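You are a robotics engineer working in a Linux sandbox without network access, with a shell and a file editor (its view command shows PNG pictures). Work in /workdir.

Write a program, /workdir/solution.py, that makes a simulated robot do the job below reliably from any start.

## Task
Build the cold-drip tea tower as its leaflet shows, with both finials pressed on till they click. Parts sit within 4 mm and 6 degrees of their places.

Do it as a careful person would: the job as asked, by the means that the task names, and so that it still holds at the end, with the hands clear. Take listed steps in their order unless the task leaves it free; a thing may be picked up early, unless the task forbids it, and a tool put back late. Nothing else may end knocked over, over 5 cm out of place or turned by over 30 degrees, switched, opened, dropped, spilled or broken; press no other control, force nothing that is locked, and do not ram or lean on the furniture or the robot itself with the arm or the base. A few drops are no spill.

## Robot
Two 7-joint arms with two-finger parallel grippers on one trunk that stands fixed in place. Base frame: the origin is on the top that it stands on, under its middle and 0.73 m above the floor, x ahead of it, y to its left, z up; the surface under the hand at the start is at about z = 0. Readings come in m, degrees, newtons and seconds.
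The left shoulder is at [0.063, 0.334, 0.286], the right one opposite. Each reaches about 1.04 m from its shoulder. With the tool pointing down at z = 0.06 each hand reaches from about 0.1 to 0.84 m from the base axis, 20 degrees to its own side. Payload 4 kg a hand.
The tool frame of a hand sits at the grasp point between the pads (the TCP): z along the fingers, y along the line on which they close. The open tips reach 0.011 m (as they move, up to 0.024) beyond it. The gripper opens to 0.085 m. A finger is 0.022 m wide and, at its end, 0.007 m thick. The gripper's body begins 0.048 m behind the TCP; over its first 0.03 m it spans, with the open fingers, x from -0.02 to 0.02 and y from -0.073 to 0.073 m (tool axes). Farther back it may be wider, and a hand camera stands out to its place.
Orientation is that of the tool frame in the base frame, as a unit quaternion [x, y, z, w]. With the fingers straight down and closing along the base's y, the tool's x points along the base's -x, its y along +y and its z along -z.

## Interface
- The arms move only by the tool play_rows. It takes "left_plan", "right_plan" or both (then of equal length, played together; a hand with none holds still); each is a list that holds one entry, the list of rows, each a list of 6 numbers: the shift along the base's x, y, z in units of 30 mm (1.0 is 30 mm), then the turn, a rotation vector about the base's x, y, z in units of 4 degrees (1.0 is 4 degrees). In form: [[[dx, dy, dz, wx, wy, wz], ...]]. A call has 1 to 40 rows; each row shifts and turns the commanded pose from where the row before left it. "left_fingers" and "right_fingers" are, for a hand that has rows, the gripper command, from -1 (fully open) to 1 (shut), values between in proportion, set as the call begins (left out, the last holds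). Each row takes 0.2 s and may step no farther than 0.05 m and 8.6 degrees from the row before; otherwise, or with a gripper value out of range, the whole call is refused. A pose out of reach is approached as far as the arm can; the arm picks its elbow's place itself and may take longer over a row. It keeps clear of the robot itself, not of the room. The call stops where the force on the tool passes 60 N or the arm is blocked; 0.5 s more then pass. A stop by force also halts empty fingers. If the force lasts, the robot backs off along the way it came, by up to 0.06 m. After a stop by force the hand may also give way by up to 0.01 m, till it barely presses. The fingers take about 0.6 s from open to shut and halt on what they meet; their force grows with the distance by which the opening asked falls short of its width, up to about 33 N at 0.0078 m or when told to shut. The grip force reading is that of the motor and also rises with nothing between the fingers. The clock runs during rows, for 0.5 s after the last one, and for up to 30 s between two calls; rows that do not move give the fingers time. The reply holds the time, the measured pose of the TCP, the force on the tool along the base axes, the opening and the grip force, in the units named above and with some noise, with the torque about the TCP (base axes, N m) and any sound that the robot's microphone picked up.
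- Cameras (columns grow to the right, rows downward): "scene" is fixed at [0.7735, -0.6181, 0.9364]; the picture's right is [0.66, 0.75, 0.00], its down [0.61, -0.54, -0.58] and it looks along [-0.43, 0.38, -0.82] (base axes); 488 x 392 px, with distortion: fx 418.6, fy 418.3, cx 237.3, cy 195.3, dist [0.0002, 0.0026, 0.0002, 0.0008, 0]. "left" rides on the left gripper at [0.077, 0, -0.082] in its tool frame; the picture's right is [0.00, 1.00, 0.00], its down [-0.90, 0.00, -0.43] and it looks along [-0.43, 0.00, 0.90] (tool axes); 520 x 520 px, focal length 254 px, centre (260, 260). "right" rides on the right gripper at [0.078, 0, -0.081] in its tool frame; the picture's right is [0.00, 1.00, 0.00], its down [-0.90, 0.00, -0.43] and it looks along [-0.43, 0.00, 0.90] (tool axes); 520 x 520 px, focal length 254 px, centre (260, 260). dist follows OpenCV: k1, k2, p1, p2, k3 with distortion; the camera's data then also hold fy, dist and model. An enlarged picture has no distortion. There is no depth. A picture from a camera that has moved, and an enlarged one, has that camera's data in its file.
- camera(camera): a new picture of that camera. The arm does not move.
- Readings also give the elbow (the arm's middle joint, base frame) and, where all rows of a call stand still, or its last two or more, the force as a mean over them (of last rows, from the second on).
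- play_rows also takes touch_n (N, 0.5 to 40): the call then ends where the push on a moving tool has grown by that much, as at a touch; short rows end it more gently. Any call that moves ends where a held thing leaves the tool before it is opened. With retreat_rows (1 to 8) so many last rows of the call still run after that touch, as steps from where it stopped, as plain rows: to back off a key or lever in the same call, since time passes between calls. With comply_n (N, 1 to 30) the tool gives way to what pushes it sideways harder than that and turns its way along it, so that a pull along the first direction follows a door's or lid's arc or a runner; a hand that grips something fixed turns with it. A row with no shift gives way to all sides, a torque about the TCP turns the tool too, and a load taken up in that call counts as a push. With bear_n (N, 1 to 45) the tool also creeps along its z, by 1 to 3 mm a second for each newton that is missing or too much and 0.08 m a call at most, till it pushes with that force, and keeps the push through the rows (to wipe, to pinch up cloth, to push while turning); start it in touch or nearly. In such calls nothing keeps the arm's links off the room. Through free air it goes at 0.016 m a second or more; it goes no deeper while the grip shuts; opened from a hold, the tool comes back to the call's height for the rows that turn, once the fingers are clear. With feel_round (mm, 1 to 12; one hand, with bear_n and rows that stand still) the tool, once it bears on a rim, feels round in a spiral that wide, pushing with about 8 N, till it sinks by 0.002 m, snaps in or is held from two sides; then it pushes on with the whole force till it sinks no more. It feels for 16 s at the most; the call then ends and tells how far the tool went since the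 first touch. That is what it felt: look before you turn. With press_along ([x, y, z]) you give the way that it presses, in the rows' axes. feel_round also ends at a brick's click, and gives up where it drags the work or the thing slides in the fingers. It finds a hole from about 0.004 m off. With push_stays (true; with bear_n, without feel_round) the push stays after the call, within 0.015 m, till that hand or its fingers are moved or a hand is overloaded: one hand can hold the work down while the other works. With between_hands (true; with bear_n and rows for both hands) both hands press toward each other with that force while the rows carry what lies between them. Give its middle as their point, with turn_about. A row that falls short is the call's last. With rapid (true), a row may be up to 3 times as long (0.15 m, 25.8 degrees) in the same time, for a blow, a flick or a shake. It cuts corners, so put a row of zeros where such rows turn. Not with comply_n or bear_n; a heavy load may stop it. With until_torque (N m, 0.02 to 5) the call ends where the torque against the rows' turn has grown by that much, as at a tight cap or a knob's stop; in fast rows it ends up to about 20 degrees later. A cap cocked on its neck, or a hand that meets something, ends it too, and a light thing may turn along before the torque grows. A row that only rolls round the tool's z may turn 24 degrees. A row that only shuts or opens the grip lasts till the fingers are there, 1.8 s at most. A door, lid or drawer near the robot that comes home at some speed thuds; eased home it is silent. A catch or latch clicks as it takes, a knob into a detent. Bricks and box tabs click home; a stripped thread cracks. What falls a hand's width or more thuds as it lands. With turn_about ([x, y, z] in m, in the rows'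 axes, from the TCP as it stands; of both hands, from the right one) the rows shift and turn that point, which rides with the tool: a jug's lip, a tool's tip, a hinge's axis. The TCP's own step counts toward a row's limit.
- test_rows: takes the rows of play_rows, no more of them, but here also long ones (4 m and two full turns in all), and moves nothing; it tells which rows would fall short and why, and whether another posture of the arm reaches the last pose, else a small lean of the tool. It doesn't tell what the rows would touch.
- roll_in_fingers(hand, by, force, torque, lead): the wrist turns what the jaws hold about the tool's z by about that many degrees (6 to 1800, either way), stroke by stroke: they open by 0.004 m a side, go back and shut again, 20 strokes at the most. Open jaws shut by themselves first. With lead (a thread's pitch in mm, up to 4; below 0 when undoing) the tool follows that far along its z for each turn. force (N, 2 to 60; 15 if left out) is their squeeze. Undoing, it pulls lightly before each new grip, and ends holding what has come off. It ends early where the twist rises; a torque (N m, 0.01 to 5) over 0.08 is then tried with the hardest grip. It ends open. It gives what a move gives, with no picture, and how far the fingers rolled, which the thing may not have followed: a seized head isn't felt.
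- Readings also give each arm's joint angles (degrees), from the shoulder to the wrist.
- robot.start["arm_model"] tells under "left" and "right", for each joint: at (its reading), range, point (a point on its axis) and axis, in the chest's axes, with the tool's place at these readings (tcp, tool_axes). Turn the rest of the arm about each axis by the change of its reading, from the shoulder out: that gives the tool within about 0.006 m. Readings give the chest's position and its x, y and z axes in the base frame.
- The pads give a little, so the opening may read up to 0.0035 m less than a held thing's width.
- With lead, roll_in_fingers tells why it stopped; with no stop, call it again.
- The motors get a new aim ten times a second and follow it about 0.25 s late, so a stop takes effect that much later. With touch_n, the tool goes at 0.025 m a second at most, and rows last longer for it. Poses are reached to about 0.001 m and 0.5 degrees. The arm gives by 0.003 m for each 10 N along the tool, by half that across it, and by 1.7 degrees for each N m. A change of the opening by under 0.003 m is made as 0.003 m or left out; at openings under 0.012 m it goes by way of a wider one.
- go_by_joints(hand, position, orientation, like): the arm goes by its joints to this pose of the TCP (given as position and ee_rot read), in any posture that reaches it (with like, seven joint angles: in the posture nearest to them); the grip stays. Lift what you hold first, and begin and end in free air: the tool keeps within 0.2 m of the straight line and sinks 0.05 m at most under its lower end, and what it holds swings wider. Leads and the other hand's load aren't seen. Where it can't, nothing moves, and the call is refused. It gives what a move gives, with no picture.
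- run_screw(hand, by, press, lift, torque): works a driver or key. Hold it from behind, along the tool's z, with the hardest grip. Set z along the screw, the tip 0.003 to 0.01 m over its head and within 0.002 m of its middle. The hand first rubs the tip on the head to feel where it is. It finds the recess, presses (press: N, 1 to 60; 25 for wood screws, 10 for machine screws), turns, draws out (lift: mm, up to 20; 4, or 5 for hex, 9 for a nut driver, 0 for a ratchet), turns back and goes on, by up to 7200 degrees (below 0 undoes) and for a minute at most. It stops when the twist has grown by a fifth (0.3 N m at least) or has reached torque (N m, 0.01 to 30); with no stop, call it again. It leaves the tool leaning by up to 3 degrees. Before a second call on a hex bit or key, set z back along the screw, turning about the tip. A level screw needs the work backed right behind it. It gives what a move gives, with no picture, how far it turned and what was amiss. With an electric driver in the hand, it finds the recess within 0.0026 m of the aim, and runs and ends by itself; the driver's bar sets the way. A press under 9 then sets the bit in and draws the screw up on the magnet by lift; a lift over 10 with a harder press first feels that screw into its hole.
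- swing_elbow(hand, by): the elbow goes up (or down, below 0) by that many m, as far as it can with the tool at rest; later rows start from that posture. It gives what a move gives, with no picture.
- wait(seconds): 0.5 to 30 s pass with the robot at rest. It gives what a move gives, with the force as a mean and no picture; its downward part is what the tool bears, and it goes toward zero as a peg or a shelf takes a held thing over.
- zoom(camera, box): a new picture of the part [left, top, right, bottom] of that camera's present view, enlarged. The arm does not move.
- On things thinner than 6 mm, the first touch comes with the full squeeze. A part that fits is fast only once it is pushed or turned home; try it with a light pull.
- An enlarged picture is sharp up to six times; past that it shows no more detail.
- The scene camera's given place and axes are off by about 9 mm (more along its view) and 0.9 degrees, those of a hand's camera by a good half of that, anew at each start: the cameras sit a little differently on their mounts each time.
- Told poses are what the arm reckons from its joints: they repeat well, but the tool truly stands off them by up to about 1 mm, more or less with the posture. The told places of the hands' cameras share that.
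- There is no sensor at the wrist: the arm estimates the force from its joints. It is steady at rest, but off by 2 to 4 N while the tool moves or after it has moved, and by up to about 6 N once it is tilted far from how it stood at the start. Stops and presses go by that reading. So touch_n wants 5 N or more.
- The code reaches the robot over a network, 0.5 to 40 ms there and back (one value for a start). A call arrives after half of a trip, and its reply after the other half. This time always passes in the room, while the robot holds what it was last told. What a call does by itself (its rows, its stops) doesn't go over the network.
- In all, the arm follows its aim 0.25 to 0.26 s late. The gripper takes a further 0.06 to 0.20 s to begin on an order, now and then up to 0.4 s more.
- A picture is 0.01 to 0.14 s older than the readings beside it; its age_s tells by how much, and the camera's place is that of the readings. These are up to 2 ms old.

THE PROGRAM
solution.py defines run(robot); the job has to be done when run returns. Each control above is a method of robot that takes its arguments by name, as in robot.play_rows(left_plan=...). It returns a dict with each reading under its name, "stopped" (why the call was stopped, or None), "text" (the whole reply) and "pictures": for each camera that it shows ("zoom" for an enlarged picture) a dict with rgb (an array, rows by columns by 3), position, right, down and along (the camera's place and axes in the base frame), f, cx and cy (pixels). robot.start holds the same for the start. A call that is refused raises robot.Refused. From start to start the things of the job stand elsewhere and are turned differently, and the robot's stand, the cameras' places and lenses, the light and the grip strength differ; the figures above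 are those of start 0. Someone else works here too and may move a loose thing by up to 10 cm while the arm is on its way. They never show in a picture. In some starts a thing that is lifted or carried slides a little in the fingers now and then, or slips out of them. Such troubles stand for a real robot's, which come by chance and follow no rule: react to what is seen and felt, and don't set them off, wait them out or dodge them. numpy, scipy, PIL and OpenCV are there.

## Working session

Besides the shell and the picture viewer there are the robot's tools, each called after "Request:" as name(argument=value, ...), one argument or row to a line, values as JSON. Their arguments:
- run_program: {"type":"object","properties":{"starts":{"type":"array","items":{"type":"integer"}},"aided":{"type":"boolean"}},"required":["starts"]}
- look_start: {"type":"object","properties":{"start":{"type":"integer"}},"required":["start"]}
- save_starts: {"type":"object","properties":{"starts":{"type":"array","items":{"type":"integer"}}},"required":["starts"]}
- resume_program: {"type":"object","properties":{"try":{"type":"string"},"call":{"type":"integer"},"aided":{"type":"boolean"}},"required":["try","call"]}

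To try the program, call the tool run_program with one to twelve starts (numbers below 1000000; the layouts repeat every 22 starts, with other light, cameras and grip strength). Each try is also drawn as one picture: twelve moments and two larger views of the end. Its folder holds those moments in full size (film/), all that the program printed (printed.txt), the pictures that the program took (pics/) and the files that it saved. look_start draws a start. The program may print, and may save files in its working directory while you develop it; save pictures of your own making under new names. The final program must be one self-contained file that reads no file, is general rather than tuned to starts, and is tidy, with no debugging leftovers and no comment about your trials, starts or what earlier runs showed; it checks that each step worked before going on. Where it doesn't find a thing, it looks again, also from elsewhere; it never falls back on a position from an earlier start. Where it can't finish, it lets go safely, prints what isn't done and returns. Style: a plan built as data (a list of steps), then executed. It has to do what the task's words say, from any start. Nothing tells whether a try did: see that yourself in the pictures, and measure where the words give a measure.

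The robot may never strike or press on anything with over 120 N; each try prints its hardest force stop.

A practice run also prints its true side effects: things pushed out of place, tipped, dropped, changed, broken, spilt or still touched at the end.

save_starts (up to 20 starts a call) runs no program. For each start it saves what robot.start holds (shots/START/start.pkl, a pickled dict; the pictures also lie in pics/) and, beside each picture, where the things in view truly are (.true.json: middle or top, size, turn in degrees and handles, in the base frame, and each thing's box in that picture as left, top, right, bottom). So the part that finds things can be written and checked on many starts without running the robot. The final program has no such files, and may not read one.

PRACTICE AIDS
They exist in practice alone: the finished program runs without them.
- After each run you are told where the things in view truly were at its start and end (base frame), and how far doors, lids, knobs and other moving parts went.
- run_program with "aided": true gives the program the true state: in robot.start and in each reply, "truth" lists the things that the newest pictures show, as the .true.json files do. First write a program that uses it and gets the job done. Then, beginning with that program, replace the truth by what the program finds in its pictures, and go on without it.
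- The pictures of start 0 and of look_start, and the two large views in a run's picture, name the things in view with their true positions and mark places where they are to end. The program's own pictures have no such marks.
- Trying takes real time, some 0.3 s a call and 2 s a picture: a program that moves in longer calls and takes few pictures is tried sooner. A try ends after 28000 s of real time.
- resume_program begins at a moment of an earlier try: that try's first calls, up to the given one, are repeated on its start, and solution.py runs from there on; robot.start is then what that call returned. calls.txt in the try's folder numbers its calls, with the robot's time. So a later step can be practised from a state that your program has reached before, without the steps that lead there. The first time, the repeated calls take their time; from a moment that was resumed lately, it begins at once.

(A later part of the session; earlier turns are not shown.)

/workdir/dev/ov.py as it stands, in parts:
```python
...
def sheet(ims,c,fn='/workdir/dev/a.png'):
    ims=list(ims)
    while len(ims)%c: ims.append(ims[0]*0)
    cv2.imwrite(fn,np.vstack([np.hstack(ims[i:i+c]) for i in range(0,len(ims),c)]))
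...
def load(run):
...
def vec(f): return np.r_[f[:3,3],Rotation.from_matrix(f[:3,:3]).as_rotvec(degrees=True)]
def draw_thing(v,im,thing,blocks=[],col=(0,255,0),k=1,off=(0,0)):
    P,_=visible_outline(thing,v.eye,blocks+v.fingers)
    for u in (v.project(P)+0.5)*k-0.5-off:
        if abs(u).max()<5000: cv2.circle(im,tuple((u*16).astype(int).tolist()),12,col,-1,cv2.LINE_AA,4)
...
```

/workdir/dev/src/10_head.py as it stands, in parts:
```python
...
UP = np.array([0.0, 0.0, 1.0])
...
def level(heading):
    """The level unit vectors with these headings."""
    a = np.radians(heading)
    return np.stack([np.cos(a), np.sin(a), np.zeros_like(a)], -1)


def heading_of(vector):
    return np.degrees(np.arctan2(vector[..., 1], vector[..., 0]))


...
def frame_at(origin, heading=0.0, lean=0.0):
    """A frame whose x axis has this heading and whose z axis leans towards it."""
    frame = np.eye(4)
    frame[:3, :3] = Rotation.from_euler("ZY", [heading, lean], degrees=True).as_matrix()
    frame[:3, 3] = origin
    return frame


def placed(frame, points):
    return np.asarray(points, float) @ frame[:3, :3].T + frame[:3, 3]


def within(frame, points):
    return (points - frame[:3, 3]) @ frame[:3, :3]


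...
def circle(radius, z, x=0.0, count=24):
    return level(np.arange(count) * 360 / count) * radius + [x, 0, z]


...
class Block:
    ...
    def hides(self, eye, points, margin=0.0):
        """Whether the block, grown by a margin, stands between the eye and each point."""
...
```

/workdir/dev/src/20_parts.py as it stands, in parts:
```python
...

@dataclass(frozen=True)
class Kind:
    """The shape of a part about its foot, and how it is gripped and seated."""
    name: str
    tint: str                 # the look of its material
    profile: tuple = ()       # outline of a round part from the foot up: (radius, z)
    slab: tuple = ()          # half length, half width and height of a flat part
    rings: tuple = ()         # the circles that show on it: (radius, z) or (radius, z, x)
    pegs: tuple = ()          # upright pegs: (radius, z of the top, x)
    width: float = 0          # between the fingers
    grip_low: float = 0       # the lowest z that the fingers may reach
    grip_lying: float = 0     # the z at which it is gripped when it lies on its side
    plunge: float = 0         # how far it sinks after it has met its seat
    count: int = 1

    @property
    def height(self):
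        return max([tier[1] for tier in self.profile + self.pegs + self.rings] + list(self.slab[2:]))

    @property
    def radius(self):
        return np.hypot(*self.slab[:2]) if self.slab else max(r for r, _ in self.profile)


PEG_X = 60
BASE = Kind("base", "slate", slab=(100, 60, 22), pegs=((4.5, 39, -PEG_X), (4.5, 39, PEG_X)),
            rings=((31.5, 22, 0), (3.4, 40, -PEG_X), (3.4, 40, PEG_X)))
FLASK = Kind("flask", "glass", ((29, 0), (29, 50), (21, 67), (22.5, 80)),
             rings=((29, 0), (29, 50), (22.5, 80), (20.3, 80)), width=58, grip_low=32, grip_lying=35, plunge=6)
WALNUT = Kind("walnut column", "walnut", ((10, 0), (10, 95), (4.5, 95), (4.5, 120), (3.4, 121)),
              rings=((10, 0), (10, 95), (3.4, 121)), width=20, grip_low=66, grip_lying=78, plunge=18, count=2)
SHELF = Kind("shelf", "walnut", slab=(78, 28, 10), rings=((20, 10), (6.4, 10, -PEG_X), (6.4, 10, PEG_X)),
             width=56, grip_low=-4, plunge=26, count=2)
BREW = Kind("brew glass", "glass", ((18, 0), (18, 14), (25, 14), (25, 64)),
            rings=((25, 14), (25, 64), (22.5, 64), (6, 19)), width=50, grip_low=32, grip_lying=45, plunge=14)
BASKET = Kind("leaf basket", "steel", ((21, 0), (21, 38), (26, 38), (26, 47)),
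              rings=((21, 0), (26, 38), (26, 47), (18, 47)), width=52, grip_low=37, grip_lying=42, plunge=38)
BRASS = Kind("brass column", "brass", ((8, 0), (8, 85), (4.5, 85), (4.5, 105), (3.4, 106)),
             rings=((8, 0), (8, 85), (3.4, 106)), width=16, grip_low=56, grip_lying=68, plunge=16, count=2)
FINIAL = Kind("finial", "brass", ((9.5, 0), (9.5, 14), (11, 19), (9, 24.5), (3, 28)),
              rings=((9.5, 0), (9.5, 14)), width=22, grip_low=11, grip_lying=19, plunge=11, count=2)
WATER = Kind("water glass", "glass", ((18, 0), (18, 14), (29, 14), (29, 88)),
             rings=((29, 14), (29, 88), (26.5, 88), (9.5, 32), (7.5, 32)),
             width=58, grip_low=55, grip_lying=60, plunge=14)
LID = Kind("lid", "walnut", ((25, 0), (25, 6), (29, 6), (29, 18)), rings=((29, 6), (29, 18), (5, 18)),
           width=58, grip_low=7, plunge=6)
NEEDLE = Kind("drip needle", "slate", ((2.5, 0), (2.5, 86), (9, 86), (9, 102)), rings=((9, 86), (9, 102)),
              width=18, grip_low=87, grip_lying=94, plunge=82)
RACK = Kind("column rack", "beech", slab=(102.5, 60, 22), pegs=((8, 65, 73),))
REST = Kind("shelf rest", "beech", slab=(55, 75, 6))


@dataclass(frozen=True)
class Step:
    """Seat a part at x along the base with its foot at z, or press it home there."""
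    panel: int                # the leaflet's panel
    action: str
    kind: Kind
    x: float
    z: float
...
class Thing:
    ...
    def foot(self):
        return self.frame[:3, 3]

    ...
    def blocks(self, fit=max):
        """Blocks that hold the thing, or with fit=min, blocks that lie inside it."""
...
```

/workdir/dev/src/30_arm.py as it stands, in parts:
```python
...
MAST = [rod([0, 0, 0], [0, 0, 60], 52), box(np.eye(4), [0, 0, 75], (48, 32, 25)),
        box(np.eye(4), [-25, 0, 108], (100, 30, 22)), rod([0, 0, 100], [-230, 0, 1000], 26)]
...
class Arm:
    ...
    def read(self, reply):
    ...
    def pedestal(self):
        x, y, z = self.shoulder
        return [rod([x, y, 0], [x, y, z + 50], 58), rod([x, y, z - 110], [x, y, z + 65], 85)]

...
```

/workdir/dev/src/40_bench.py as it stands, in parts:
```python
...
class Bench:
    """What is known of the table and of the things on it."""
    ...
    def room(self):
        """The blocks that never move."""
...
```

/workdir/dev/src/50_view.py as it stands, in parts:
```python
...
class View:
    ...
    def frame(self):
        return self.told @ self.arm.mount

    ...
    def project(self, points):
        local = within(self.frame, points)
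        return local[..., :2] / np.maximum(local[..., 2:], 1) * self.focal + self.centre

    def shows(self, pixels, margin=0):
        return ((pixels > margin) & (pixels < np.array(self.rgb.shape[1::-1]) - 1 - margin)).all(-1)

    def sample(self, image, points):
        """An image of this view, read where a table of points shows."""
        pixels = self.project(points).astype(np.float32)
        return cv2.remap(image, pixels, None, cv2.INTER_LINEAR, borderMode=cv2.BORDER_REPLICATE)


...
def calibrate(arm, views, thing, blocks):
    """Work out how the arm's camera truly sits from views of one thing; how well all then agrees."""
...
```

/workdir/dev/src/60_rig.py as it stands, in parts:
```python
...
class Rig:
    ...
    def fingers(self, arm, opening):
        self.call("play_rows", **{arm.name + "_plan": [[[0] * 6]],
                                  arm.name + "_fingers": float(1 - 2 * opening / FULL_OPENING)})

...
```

View /workdir/dev/a.png

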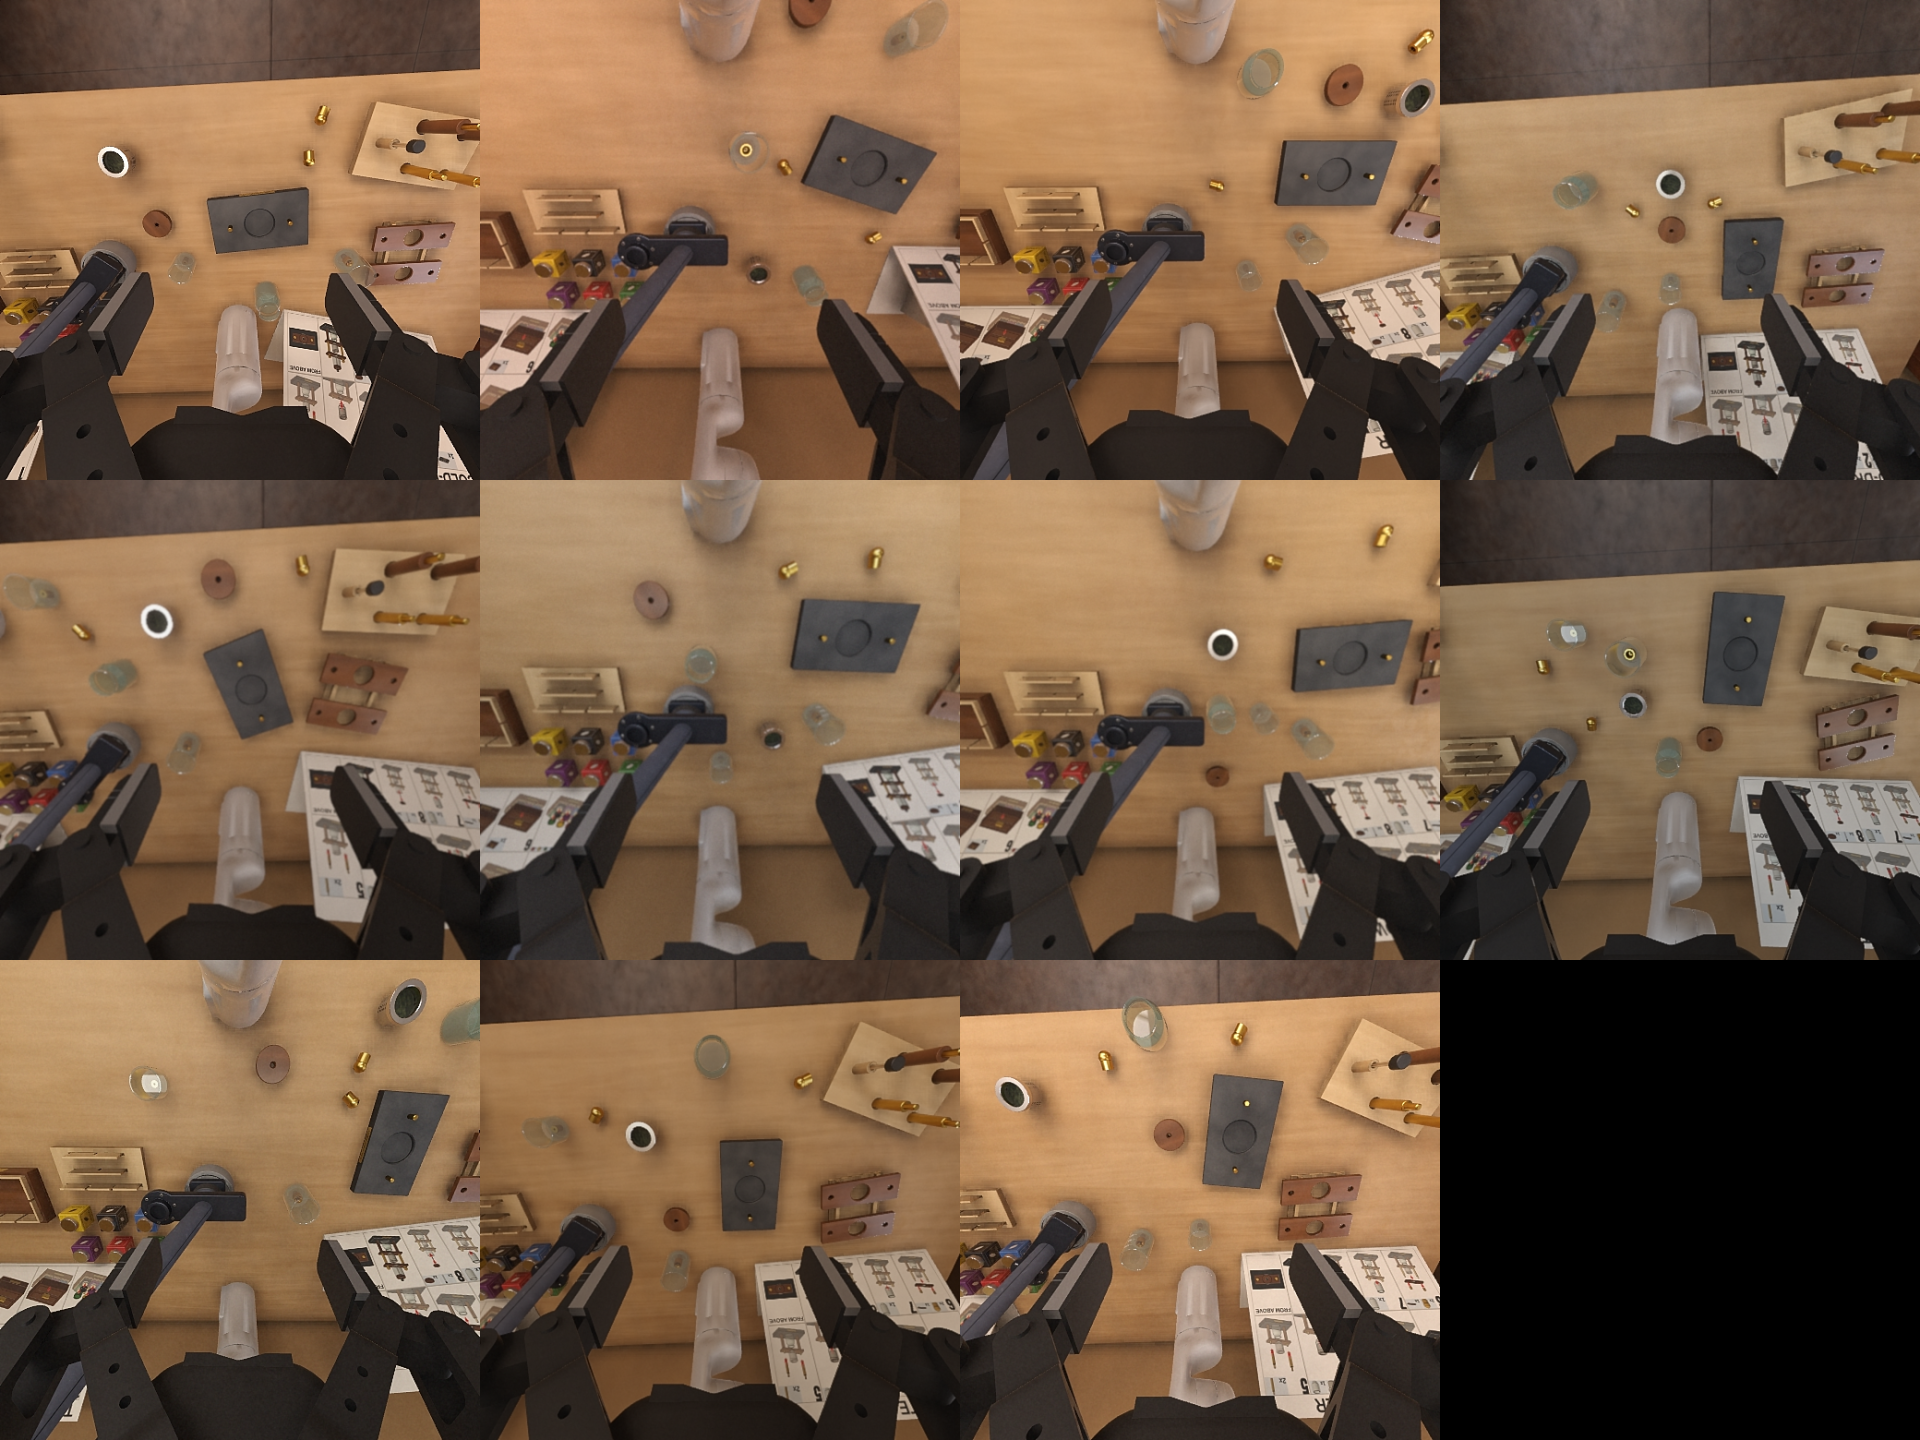

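```bash
cd /workdir/dev; cat > cal_cache.py <<'E'
from ov import *
out={}
for s in range(22,33):
    st,arms,views,things,T=load(f'015_start{s}')
    tb=[t for t in things if t.kind is BASE][0]
    for h,a in arms.items():
        b=Thing(BASE,tb.frame.copy())
        vs=[v for v in views if v.arm is a and (v.phase=='survey' or v.zoom)]
        q=calibrate(a,vs,b,MAST); out[s,h]=a.mount
    print(s,len(things),[t.kind.name[:5] for t in things])
pickle.dump(out,open('mounts.pkl','wb'))
E
time python cal_cache.py
cat > t3.py <<'E'
from ov import *
M=pickle.load(open('mounts.pkl','rb'))
def table_colour(rgb):
    l=np.log(rgb[:340:4,::4].reshape(-1,3)+4); a,b=l[:,0]-l[:,1],l[:,1]-l[:,2]
    m=(a>0.12)&(a<0.5)&(b>0.2)&(b<0.6)&(l.mean(1)>np.log(80))
    return np.median(l[m],0),m.mean()
S={};TC=[]
for s in range(22,33):
    st,arms,views,things,T=load(f'015_start{s}')
    for h,a in arms.items(): a.mount=M[s,h]
    for v in views:
        if v.zoom: continue
        tc,fr=table_colour(v.rgb); TC.append([*tc,fr])
        l=np.log(v.rgb+4)-tc; F=np.dstack([l.mean(2),l[...,0]-l[...,1],l[...,1]-l[...,2]])
        for t in things:
            k=t.kind
            if k.slab: P=np.array([[x*k.slab[0],y*k.slab[1],k.slab[2]] for x in np.linspace(-.9,.9,12) for y in (-.85,.85)])
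            else:
                r0=np.interp(np.linspace(.15,.85,6)*k.height,[z for r,z in k.profile],[r for r,z in k.profile])
                P=np.vstack([circle(r*.55,z,count=6) for r,z in zip(r0,np.linspace(.15,.85,6)*k.height)])
                if k is NEEDLE: P=circle(4,98)
                if k is LID: P=circle(16,14)
            P=placed(t.frame,P); ok=v.shows(v.project(P),3)
            for b in v.fingers+MAST+[b for a in arms.values() for b in a.pedestal()]+[b for o in things if o is not t for b in o.blocks()]: ok&=~b.hides(v.eye,P,3 if b in v.fingers[:0] else 0)
            if ok.any(): S.setdefault(k.name,[]).append(v.sample(F,P[ok][None])[0])
        P=np.random.rand(100,3)*[500,600,0]-[50,300,0]; ok=v.shows(v.project(P),3)
        for b in v.fingers+MAST+[b for a in arms.values() for b in a.pedestal()]+[b for o in things for b in o.blocks()]: ok&=~b.hides(v.eye,P,8)
        ok&=P@level(45)<330
        if ok.any(): S.setdefault('table',[]).append(v.sample(F,P[ok][None])[0])
TC=np.array(TC); print(np.percentile(np.c_[np.exp(TC[:,:3].mean(1)),TC[:,0]-TC[:,1],TC[:,1]-TC[:,2],TC[:,3]],[0,5,50,95,100],axis=0))
im=np.zeros((3*440,5*380,3),'u1')+255
for i,(k,x) in enumerate(S.items()):
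    x=np.vstack(x); print('%-14s'%k,*[np.percentile(x[:,j],[10,25,50,75,90]) for j in range(3)])
E
python t3.py
```

```text
22 17 ['base', 'flask', 'walnu', 'brass', 'shelf', 'walnu', 'brass', 'shelf', 'brew ', 'leaf ', 'water', 'lid', 'drip ', 'finia', 'finia', 'shelf', 'colum']
23 17 ['base', 'flask', 'walnu', 'brass', 'shelf', 'walnu', 'brass', 'shelf', 'brew ', 'leaf ', 'drip ', 'finia', 'finia', 'colum', 'shelf', 'water', 'lid']
24 16 ['base', 'flask', 'walnu', 'brass', 'shelf', 'walnu', 'brass', 'shelf', 'brew ', 'leaf ', 'water', 'lid', 'drip ', 'finia', 'finia', 'shelf']
25 17 ['base', 'flask', 'walnu', 'brass', 'shelf', 'walnu', 'brass', 'shelf', 'brew ', 'leaf ', 'water', 'lid', 'drip ', 'finia', 'finia', 'shelf', 'colum']
26 16 ['base', 'flask', 'walnu', 'brass', 'shelf', 'walnu', 'brass', 'shelf', 'brew ', 'leaf ', 'water', 'lid', 'drip ', 'finia', 'finia', 'shelf']
27 17 ['base', 'flask', 'walnu', 'brass', 'shelf', 'walnu', 'brass', 'shelf', 'brew ', 'leaf ', 'water', 'lid', 'drip ', 'finia', 'finia', 'colum', 'shelf']
28 16 ['base', 'flask', 'walnu', 'brass', 'shelf', 'walnu', 'brass', 'shelf', 'brew ', 'leaf ', 'water', 'lid', 'drip ', 'finia', 'finia', 'shelf']
29 16 ['base', 'flask', 'walnu', 'brass', 'shelf', 'walnu', 'brass', 'shelf', 'brew ', 'leaf ', 'water', 'lid', 'drip ', 'finia', 'finia', 'colum']
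30 17 ['base', 'flask', 'walnu', 'brass', 'shelf', 'walnu', 'brass', 'shelf', 'brew ', 'leaf ', 'water', 'lid', 'drip ', 'finia', 'finia', 'shelf', 'colum']
31 17 ['base', 'flask', 'walnu', 'brass', 'shelf', 'walnu', 'brass', 'shelf', 'brew ', 'leaf ', 'water', 'lid', 'drip ', 'finia', 'finia', 'colum', 'shelf']
32 17 ['base', 'flask', 'walnu', 'brass', 'shelf', 'walnu', 'brass', 'shelf', 'brew ', 'leaf ', 'water', 'lid', 'drip ', 'finia', 'finia', 'shelf', 'colum']
[[ 94.78   0.14   0.26   0.28]
 [106.38   0.19   0.29   0.44]
 [126.78   0.27   0.36   0.67]
 [144.02   0.32   0.41   0.76]
 [152.71   0.34   0.43   0.8 ]]
base           [-0.61 -0.53 -0.44 -0.34 -0.27] [-0.22 -0.21 -0.2  -0.19 -0.18] [-0.35 -0.34 -0.33 -0.31 -0.31]
flask          [-0.26 -0.21 -0.15 -0.08  0.02] [-0.28 -0.25 -0.21 -0.16 -0.13] [-0.22 -0.19 -0.16 -0.12 -0.07]
walnut column  [-0.98 -0.87 -0.7  -0.54 -0.43] [0.11 0.15 0.21 0.26 0.29] [0.04 0.08 0.14 0.2  0.39]
brass column   [-0.7  -0.58 -0.47 -0.28 -0.05] [-0.01  0.08  0.18  0.22  0.25] [0.27 0.4  0.67 0.82 0.89]
shelf          [-0.51 -0.43 -0.34 -0.22 -0.01] [-0.04  0.07  0.14  0.17  0.19] [-0.27 -0.13 -0.04  0.    0.04]
brew glass     [-0.26 -0.19 -0.12 -0.04  0.12] [-0.16 -0.14 -0.12 -0.09 -0.06] [-0.19 -0.16 -0.13 -0.09 -0.05]
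leaf basket    [-1.06 -0.88 -0.39 -0.14  0.4 ] [-0.25 -0.22 -0.16  0.02  0.05] [-0.31 -0.22 -0.12 -0.04  0.01]
water glass    [-0.34 -0.23 -0.15 -0.08  0.05] [-0.15 -0.14 -0.11 -0.06 -0.03] [-0.18 -0.15 -0.12 -0.06 -0.01]
lid            [-0.66 -0.54 -0.39 -0.27 -0.18] [0.06 0.1  0.15 0.21 0.24] [-0.13 -0.09 -0.03  0.07  0.12]
drip needle    [-0.98 -0.69 -0.6  -0.46 -0.33] [-0.2  -0.18 -0.17 -0.15 -0.1 ] [-0.32 -0.3  -0.28 -0.27 -0.22]
finial         [-0.81 -0.62 -0.27  0.19  0.41] [-0.14 -0.08  0.03  0.17  0.24] [0.04 0.19 0.45 0.68 0.86]
column rack    [0.08 0.14 0.2  0.25 0.29] [-0.08 -0.07 -0.06 -0.05 -0.05] [-0.08 -0.07 -0.06 -0.04 -0.03]
table          [-0.13 -0.05  0.02  0.09  0.17] [-0.03 -0.02 -0.    0.01  0.03] [-0.05 -0.03 -0.    0.02  0.04]
shelf rest     [-0.84 -0.65 -0.53 -0.45 -0.39] [0.01 0.02 0.03 0.05 0.11] [-0.04 -0.02 -0.01  0.    0.11]
real	0m9.099s
user	0m9.143s
sys	0m0.136s
```

```bash
cd /workdir/dev; cat > t4.py <<'E'
from ov import *
TINTS = {  # brightness, red against green and green against blue, as logarithms against the table; their spreads
    "table": ((-0.08, 0.005, 0.005), (0.22, 0.03, 0.045)),
    "beech": ((0.2, -0.06, -0.06), (0.08, 0.02, 0.03)),
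    "glass": ((-0.14, -0.15, -0.14), (0.16, 0.06, 0.06)),
    "slate": ((-0.47, -0.2, -0.32), (0.18, 0.035, 0.04)),
    "walnut": ((-0.48, 0.17, 0.0), (0.26, 0.07, 0.14)),
    "brass": ((-0.2, 0.06, 0.55), (0.45, 0.15, 0.25)),
    "leaves": ((-1.0, -0.26, -0.17), (0.25, 0.06, 0.09)),
    "paper": ((0.35, -0.19, -0.3), (0.25, 0.04, 0.05)),
    "other": ((-0.8, -0.1, -0.15), (0.6, 0.25, 0.25)),
}
def tints(rgb):
    logs = np.log(rgb + 4)
    shades = np.dstack([logs.mean(2), logs[..., 0] - logs[..., 1], logs[..., 1] - logs[..., 2]])
    woody = (np.abs(shades - [5.2, 0.3, 0.4]) < [0.85, 0.2, 0.2]).all(2)
    shades -= np.median(shades[woody], axis=0)
    odds = np.dstack([np.exp(-0.5 * (((shades - mean) / spread) ** 2).sum(2)) / np.prod(spread)**.7 for mean, spread in TINTS.values()])
    return odds / (odds.sum(2, keepdims=True) + 1e-3), shades
COL=np.array([(90,130,170),(170,230,255),(120,255,120),(255,80,0),(0,0,200),(0,230,255),(0,110,0),(255,255,255),(30,30,30)])
if __name__=='__main__':
  ims=[]
  for s,i in [(23,2),(25,2),(27,5),(29,5),(30,6),(32,5)]:
    st,arms,views,things,T=load(f'015_start{s}')
    v=[v for v in views if v.phase=='survey'][i]
    p,sh=tints(v.rgb)
    ims+=[v.rgb[:400,:,::-1].astype('u1'),(p@COL).astype('u1')[:400]]
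    b=[t for t in things if t.kind is BASKET][0]; print(v.sample(sh.astype('f4'),placed(b.frame,circle(6,42))[None])[0].mean(0))
  sheet(ims,4)
E
python t4.py
```

```text
[-0.93 -0.18 -0.14]
[-0.78 -0.22 -0.13]
[-1.12 -0.26 -0.08]
[-0.86 -0.25 -0.17]
[-0.87 -0.21 -0.12]
[-0.82 -0.23 -0.09]
```

View /workdir/dev/a.png

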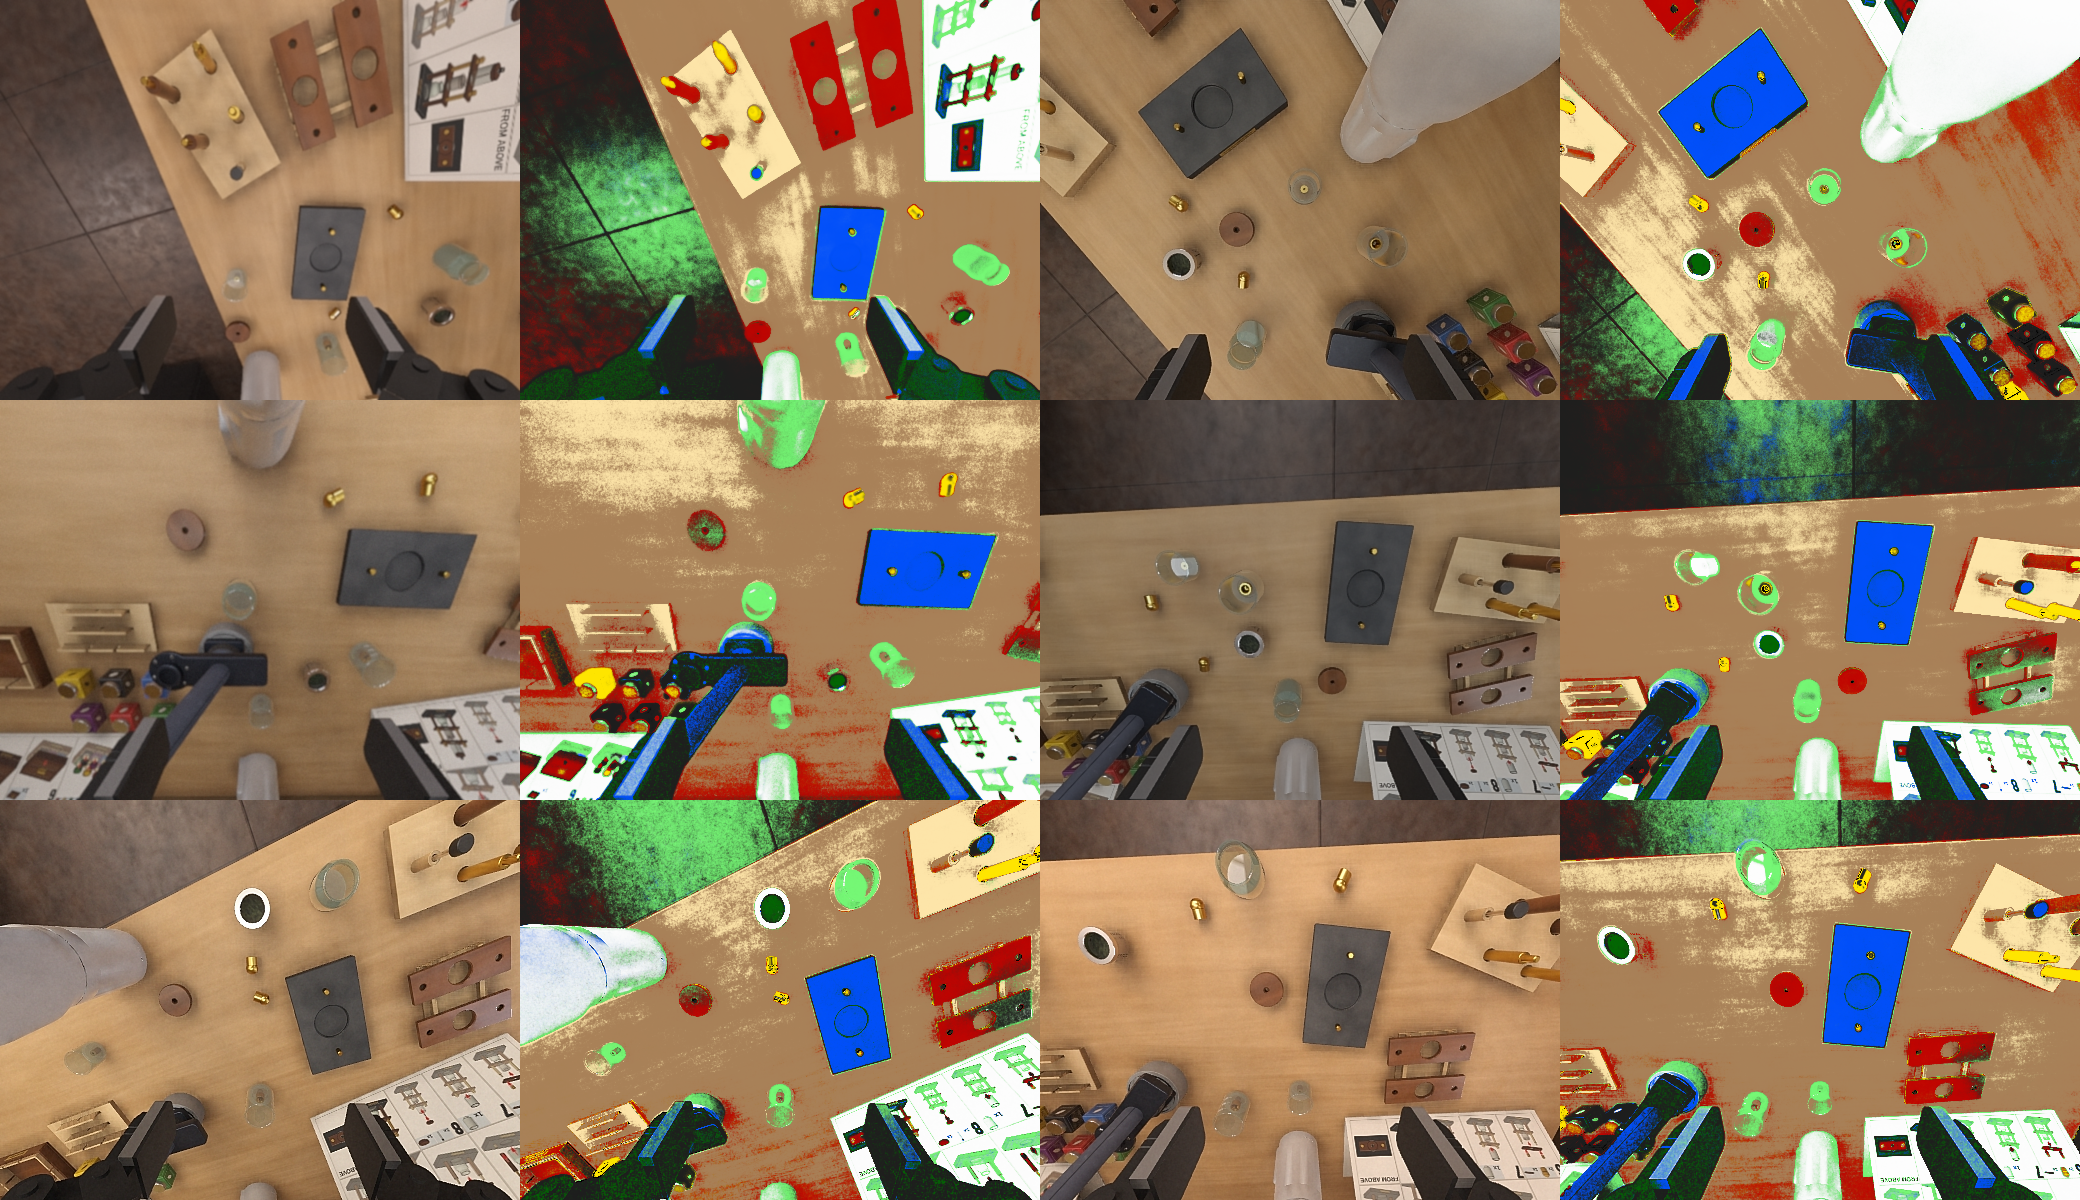

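```bash
cd /workdir/dev; python - <<'E'
import re
p='src/20_parts.py'; s=open(p).read()
s=s.replace("""    count: int = 1

""","""    stances: tuple = ((0, 0),)    # how it may rest, the usual way first: (lean, z of the foot)

""")
a=s.index('PEG_X = 60'); b=s.index('@dataclass(frozen=True)\nclass Step')
s=s[:a]+'''PEG_X = 60
BASE = Kind("base", "slate", slab=(100, 60, 22), pegs=((4.3, 39, -PEG_X), (4.3, 39, PEG_X)),
            rings=((32, 22, 0), (3.5, 40.4, -PEG_X), (3.5, 40.4, PEG_X)))
FLASK = Kind("flask", "glass", ((29, 0), (29, 50), (21, 67), (22.5, 80)),
             rings=((29, 0), (29, 50), (22.5, 80), (20.3, 80)),
             width=58, grip_low=32, grip_lying=35, plunge=6, stances=((0, 0), (90, 29)))
WALNUT = Kind("walnut column", "walnut", ((10, 0), (10, 95), (4.5, 95), (4.5, 120), (3.4, 121)),
              rings=((10, 0), (10, 95), (3.4, 121)),
              width=20, grip_low=66, grip_lying=78, plunge=18, stances=((0, 6), (90, 10)))
SHELF = Kind("shelf", "walnut", slab=(78, 28, 10), rings=((20, 10), (6.4, 10, -PEG_X), (6.4, 10, PEG_X)),
             width=56, grip_low=-4, plunge=26, stances=((0, 16), (0, 0)))
BREW = Kind("brew glass", "glass", ((18, 0), (18, 14), (25, 14), (25, 64)),
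            rings=((25, 14), (25, 64), (22.5, 64), (6, 19)),
            width=50, grip_low=32, grip_lying=45, plunge=14, stances=((0, 0), (90, 25)))
BASKET = Kind("leaf basket", "leaves", ((21, 0), (21, 38), (26, 38), (26, 47)),
              rings=((21, 0), (26, 38), (26, 47), (18, 47)), width=52, grip_low=37, plunge=38)
BRASS = Kind("brass column", "brass", ((8, 0), (8, 85), (4.5, 85), (4.5, 105), (3.4, 106)),
             rings=((8, 0), (8, 85), (3.4, 106)),
             width=16, grip_low=56, grip_lying=68, plunge=16, stances=((0, 6), (90, 8)))
FINIAL = Kind("finial", "brass", ((9.5, 0), (9.5, 14), (11, 19), (9, 24.5), (3, 28)),
              rings=((9.5, 0), (9.5, 14)),
              width=22, grip_low=11, grip_lying=19, plunge=11, stances=((85.5, 9.5), (0, 0)))
WATER = Kind("water glass", "glass", ((18, 0), (18, 14), (29, 14), (29, 88)),
             rings=((29, 14), (29, 88), (26.5, 88), (9.5, 32), (7.5, 32)),
             width=58, grip_low=55, grip_lying=60, plunge=14, stances=((0, 0), (90, 29)))
LID = Kind("lid", "walnut", ((25, 0), (25, 6), (29, 6), (29, 18)), rings=((29, 6), (29, 18), (5, 18)),
           width=58, grip_low=7, plunge=6)
NEEDLE = Kind("drip needle", "slate", ((2.5, 0), (2.5, 86), (9, 86), (9, 102)), rings=((9, 86), (9, 102)),
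              width=18, grip_low=87, grip_lying=94, plunge=82, stances=((0, 20), (86, 2.5)))
RACK = Kind("column rack", "beech", slab=(102.5, 60, 22))
REST = Kind("shelf rest", "beech", slab=(55, 45, 6))
LEAFLET = Kind("leaflet", "paper", slab=(164, 210, 2), stances=((-54, 132),))


'''+s[b:]
open(p,'w').write(s)
E
cat > src/55_find.py <<'E'

# ---------------------------------------------------------------- finding things by their colour

# Brightness, red against green and green against blue, as logarithms against the table's, and their spreads.
SHADES = [
    ("table", (0, 0, 0), (0.15, 0.03, 0.045)),
    ("table", (-0.3, 0.05, 0.05), (0.2, 0.035, 0.05)),
    ("beech", (0.2, -0.06, -0.06), (0.08, 0.02, 0.03)),
    ("glass", (-0.14, -0.13, -0.13), (0.14, 0.06, 0.055)),
    ("slate", (-0.47, -0.2, -0.32), (0.18, 0.035, 0.04)),
    ("walnut", (-0.48, 0.17, 0.02), (0.24, 0.06, 0.12)),
    ("walnut", (-0.2, 0.04, -0.18), (0.16, 0.06, 0.08)),
    ("brass", (-0.2, 0.06, 0.55), (0.45, 0.15, 0.25)),
    ("leaves", (-0.92, -0.23, -0.13), (0.2, 0.06, 0.08)),
    ("paper", (0.35, -0.19, -0.3), (0.25, 0.04, 0.05)),
    ("other", (-0.8, -0.1, -0.15), (0.6, 0.25, 0.25)),
]
TINTS = sorted({tint for tint, _, _ in SHADES})
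CELL = 4
GRID = np.mgrid[-240:900:CELL, -760:520:CELL, :1][..., 0].transpose(1, 2, 0).astype(float)


def tint_shares(view, blocks):
    """For each pixel the share that each tint has in it; all zero where one of the blocks shows."""
    logs = np.log(cv2.GaussianBlur(view.rgb, None, 0.7) + 4)
    shades = np.dstack([logs.mean(2), logs[..., 0] - logs[..., 1], logs[..., 1] - logs[..., 2]])
    wooden = (np.abs(shades - [5.2, 0.3, 0.4]) < [0.85, 0.2, 0.2]).all(2)
    shares = np.zeros((*wooden.shape, len(TINTS)), np.float32)
    if wooden.any():
        shades -= np.median(shades[wooden], axis=0)
        for tint, mean, spread in SHADES:
            odds = np.exp(-0.5 * (((shades - mean) / spread) ** 2).sum(2)) / np.prod(spread) ** 0.7
            shares[..., TINTS.index(tint)] += odds + 1e-3 * (tint == "other")
        shares /= shares.sum(2, keepdims=True)
    pixels = (np.mgrid[:104, :104].T + 0.5) * len(wooden) / 104
    far = placed(view.frame, np.dstack([pixels - view.centre, np.full((104, 104), view.focal)]) * 8)
    hidden = np.any([block.hides(view.eye, far, 3) for block in view.fingers + blocks], axis=0)
    return shares * cv2.resize(1.0 - hidden, wooden.shape, interpolation=cv2.INTER_NEAREST)[..., None].astype("f4")


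def probes(kind):
    """Points in a part, with weights that sum to 1, and points just beside it, with weights that sum to -1."""
    if kind.slab:
        spread = np.array(list(itertools.product(np.linspace(-1, 1, 8), np.linspace(-1, 1, 8))))
        rim = spread[np.abs(spread).max(1) == 1]
        flat = np.vstack([spread * np.subtract(kind.slab[:2], 5), rim * np.add(kind.slab[:2], 8)])
        weights = np.append(np.full(len(spread), 1 / len(spread)), np.full(len(rim), -1 / len(rim)))
        return np.column_stack([flat, np.full(len(flat), kind.slab[2])]), weights
    heights = np.linspace(0.1, 0.95, 8) * kind.height
    radii = np.interp(heights, *np.transpose(kind.profile)[::-1])
    weights = np.repeat(radii ** 2 / (8 * radii @ radii), 8)
    points = [circle(r, z, count=8) for ring in (0.6 * radii, radii + 8) for r, z in zip(ring, heights)]
    return np.vstack(points), np.append(weights, -weights)


class Survey:
    """What several views together show of the room over the table."""

    def __init__(self, views, blocks):
        self.views, self.blocks = views, blocks
        self.shares = [tint_shares(view, blocks) for view in views]
        self.layers = {}

    def layer(self, tint, z):
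        """Over GRID, how much the views speak for a tint at a height: from -0.3 to 0.7, and 0 where unseen."""
        z = 8 * round(z / 8)
        if z not in self.layers:
            total = np.zeros((*GRID.shape[:2], len(TINTS)), np.float32)
            for view, shares in zip(self.views, self.shares):
                pixels = view.project(GRID + UP * z)
                shown = view.shows(pixels)
                columns, rows = np.round(pixels[shown]).astype(int).T
                total[shown] += shares[rows, columns]
            seen = total.sum(2, keepdims=True)
            self.layers[z] = (total - 0.3 * seen) / (seen + 0.5)
        return self.layers[z][..., TINTS.index(tint)]

    def table_edge(self):
        """The frame of the table's front edge, where the wood ends to the robot's left or ahead."""
        wood = (self.layer("table", 0) + self.layer("beech", 0)).ravel()
        seen = wood != 0
        drops = []
        for heading in range(10, 120):
            strips = np.clip(GRID.reshape(-1, 3)[seen] @ level(heading) // CELL, 0, 160).astype(int)
            summed = np.cumsum(np.bincount(strips, wood[seen] + 0.1, 161))
            drops += [(2 * summed[i] - summed[i - 10] - summed[i + 10], heading, i + 1) for i in range(60, 150)]
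        _, heading, strip = max(drops)
        return frame_at(level(heading) * strip * CELL, heading - 90)

    def candidates(self, kind, stance, allowed, few):
        """The few best places (score, thing) for a part that rests so, among the allowed cells of GRID."""
        (lean, z), (points, weights) = stance, probes(kind)
        span = 360 if lean else 180 if kind.slab else 1
        frames = [frame_at(UP * z, heading, lean) for heading in np.arange(0, span, np.clip(450 / kind.radius, 3, 15))]
        scores = np.zeros((len(frames), *GRID.shape[:2]), np.float32)
        for score, frame in zip(scores, frames):
            for weight, point in zip(weights.tolist(), placed(frame, points)):
                score += weight * np.roll(self.layer(kind.tint, point[2]), -np.round(point[:2] / CELL).astype(int), (0, 1))
        best, found = scores.max(0) * allowed, []
        while len(found) < few and best.max() > 0.08:
            cell = np.unravel_index(best.argmax(), best.shape)
            thing = Thing(kind, frame_at(GRID[cell]) @ frames[scores[:, cell[0], cell[1]].argmax()])
            found.append((best[cell], thing))
            best[np.linalg.norm(GRID - GRID[cell], axis=2) < max(30, 1.5 * min(kind.slab[:2] or [kind.radius]))] = 0
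        return found
E
cat > t5.py <<'E'
from ov import *
M=pickle.load(open('mounts.pkl','rb'))
for s in range(22,33):
    st,arms,views,things,T=load(f'015_start{s}')
    bench=Bench(list(arms.values())); t0=time.time()
    full=[v for v in views if not v.zoom]
    e=Survey(full[:2],bench.room()).table_edge(); t1=time.time()
    sv=Survey([v for v in full if v.phase=='survey'],bench.room()); e2=sv.table_edge()
    loc=within(e,GRID); ok=(loc[...,1]<0)&(loc[...,0]>-130)&(loc[...,1]>-800)
    out=[]
    lf=sv.candidates(LEAFLET,LEAFLET.stances[0],ok,2); t2=time.time()
    tl=[t for t in T if t['name']=='leaflet'][:1]
    b=sv.candidates(BASE,BASE.stances[0],ok,2); tb=[t for t in things if t.kind is BASE][0]
    print(s,'edge',[(round(heading_of(x[:3,0])),round(np.linalg.norm(x[:3,3]))) for x in (e,e2)],'leaf',[(round(float(c),2),t.foot[:2],round(heading_of(t.frame[:3,0]))) for c,t in lf[:1]],[round(float(c),2) for c,t in lf[1:]],[(np.round(np.array(t['centre'][:2])*1000),t['yaw']+90) for t in tl],'base',[round(float(c),2) for c,t in b],vec(np.linalg.inv(tb.frame)@b[0][1].frame)[[0,1,5]],'t %.1f %.1f %.1f'%(t1-t0,t2-t1,time.time()-t2))
E
sed -i 's/^NAMES=/NAMES=/' layouts.py; python t5.py
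```

```text
22 edge [(-46, 344), (-46, 344)] leaf [(0.35, array([ 176., -612.]), -150)] [0.21] [(array([ 184., -623.]), 210.0)] base [0.7, 0.24] [ 1.02 -5.74 -0.09] t 0.4 3.3 0.4
23 edge [(0, 372), (1, 364)] leaf [(0.37, array([ 624., -140.]), -93)] [0.16] [(array([ 640., -142.]), 269.0)] base [0.71, 0.24] [  5.45   2.71 179.07] t 0.4 3.4 0.4
24 edge [(0, 388), (0, 388)] leaf [(0.45, array([ 488., -240.]), -72)] [0.23] [(array([ 488., -249.]), -70.0)] base [0.67, 0.22] [ 0.  -6.  -2.5] t 0.5 3.4 0.4
25 edge [(-45, 328), (-45, 328)] leaf [(0.32, array([ 152., -592.]), 69)] [0.17] [(array([ 146., -621.]), 225.0)] base [0.74, 0.24] [   0.     -1.41 -178.7 ] t 0.4 3.1 0.4
26 edge [(-46, 384), (-46, 384)] leaf [(0.4, array([ 312., -560.]), -147)] [0.2] [(array([ 317., -553.]), 216.0)] base [0.75, 0.25] [   4.08    5.33 -178.4 ] t 0.4 3.2 0.4
27 edge [(1, 360), (0, 372)] leaf [(0.45, array([ 516., -176.]), -78)] [0.23] [(array([ 535., -206.]), -80.0)] base [0.67, 0.21] [-3.96 -1.14 -0.5 ] t 0.4 3.2 0.4
28 edge [(0, 380), (0, 380)] leaf [(0.47, array([ 432., -232.]), -81)] [0.18] [(array([ 452., -273.]), -82.0)] base [0.72, 0.22] [  1.91  -1.17 178.86] t 0.4 3.3 0.4
29 edge [(-46, 336), (-46, 332)] leaf [(0.36, array([ 316., -560.]), -141)] [0.25] [(array([ 295., -594.]), 221.0)] base [0.73, 0.24] [-3.44 -1.07 -0.41] t 0.4 3.5 0.4
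30 edge [(0, 380), (0, 380)] leaf [(0.45, array([ 492., -184.]), -84)] [0.2] [(array([ 490., -189.]), -81.0)] base [0.61, 0.19] [  1.94   1.1  177.89] t 0.5 3.4 0.4
31 edge [(-46, 396), (-46, 392)] leaf [(0.37, array([ 220., -536.]), -129)] [0.22] [(array([ 258., -573.]), 228.0)] base [0.68, 0.21] [ 6.45 -4.84 -5.41] t 0.4 3.3 0.4
32 edge [(-45, 392), (-46, 392)] leaf [(0.39, array([ 276., -564.]), -135)] [0.26] [(array([ 278., -566.]), 225.0)] base [0.68, 0.25] [  -4.4     0.81 -178.41] t 0.5 3.3 0.4
```

```bash
cd /workdir/dev; cat > t6.py <<'E'
from ov import *
M=pickle.load(open('mounts.pkl','rb')); ims=[]
for s in (25,28,31):
    st,arms,views,things,T=load(f'015_start{s}')
    for h,a in arms.items(): a.mount=M[s,h]
    bench=Bench(list(arms.values()))
    vs=[v for v in views if v.phase=='survey']
    sv=Survey(vs,bench.room())
    lf=sv.candidates(LEAFLET,LEAFLET.stances[0],1,1)[0][1]
    tl=[t for t in T if t['name']=='leaflet'][0]; print(tl)
    tt=Thing(LEAFLET,frame_at(np.array(tl['centre'])*1000,tl['yaw']+90,-54))
    n=[v.shows(v.project(placed(tt.frame,probes(LEAFLET)[0]))).mean() for v in vs]
    for i in np.argsort(n)[::-1][:4]:
        v=vs[i]; im=v.rgb[:,:,::-1].astype('u1').copy(); draw_thing(v,im,lf); draw_thing(v,im,tt,col=(0,0,255)); ims.append(cv2.resize(im,(480,480)))
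sheet(ims,4)
E
python t6.py
```

```text
{'name': 'leaflet', 'centre': [0.146, -0.621, 0.133], 'size': [0.42, 0.193, 0.265], 'yaw': 135.0, 'tilt': 0, 'foot_top_z': [0.0, 0.265]}
{'name': 'leaflet', 'centre': [0.452, -0.273, 0.133], 'size': [0.42, 0.193, 0.265], 'yaw': -172.0, 'tilt': 0, 'foot_top_z': [0.0, 0.265]}
{'name': 'leaflet', 'centre': [0.258, -0.573, 0.133], 'size': [0.42, 0.193, 0.265], 'yaw': 138.0, 'tilt': 0, 'foot_top_z': [0.0, 0.265]}
```

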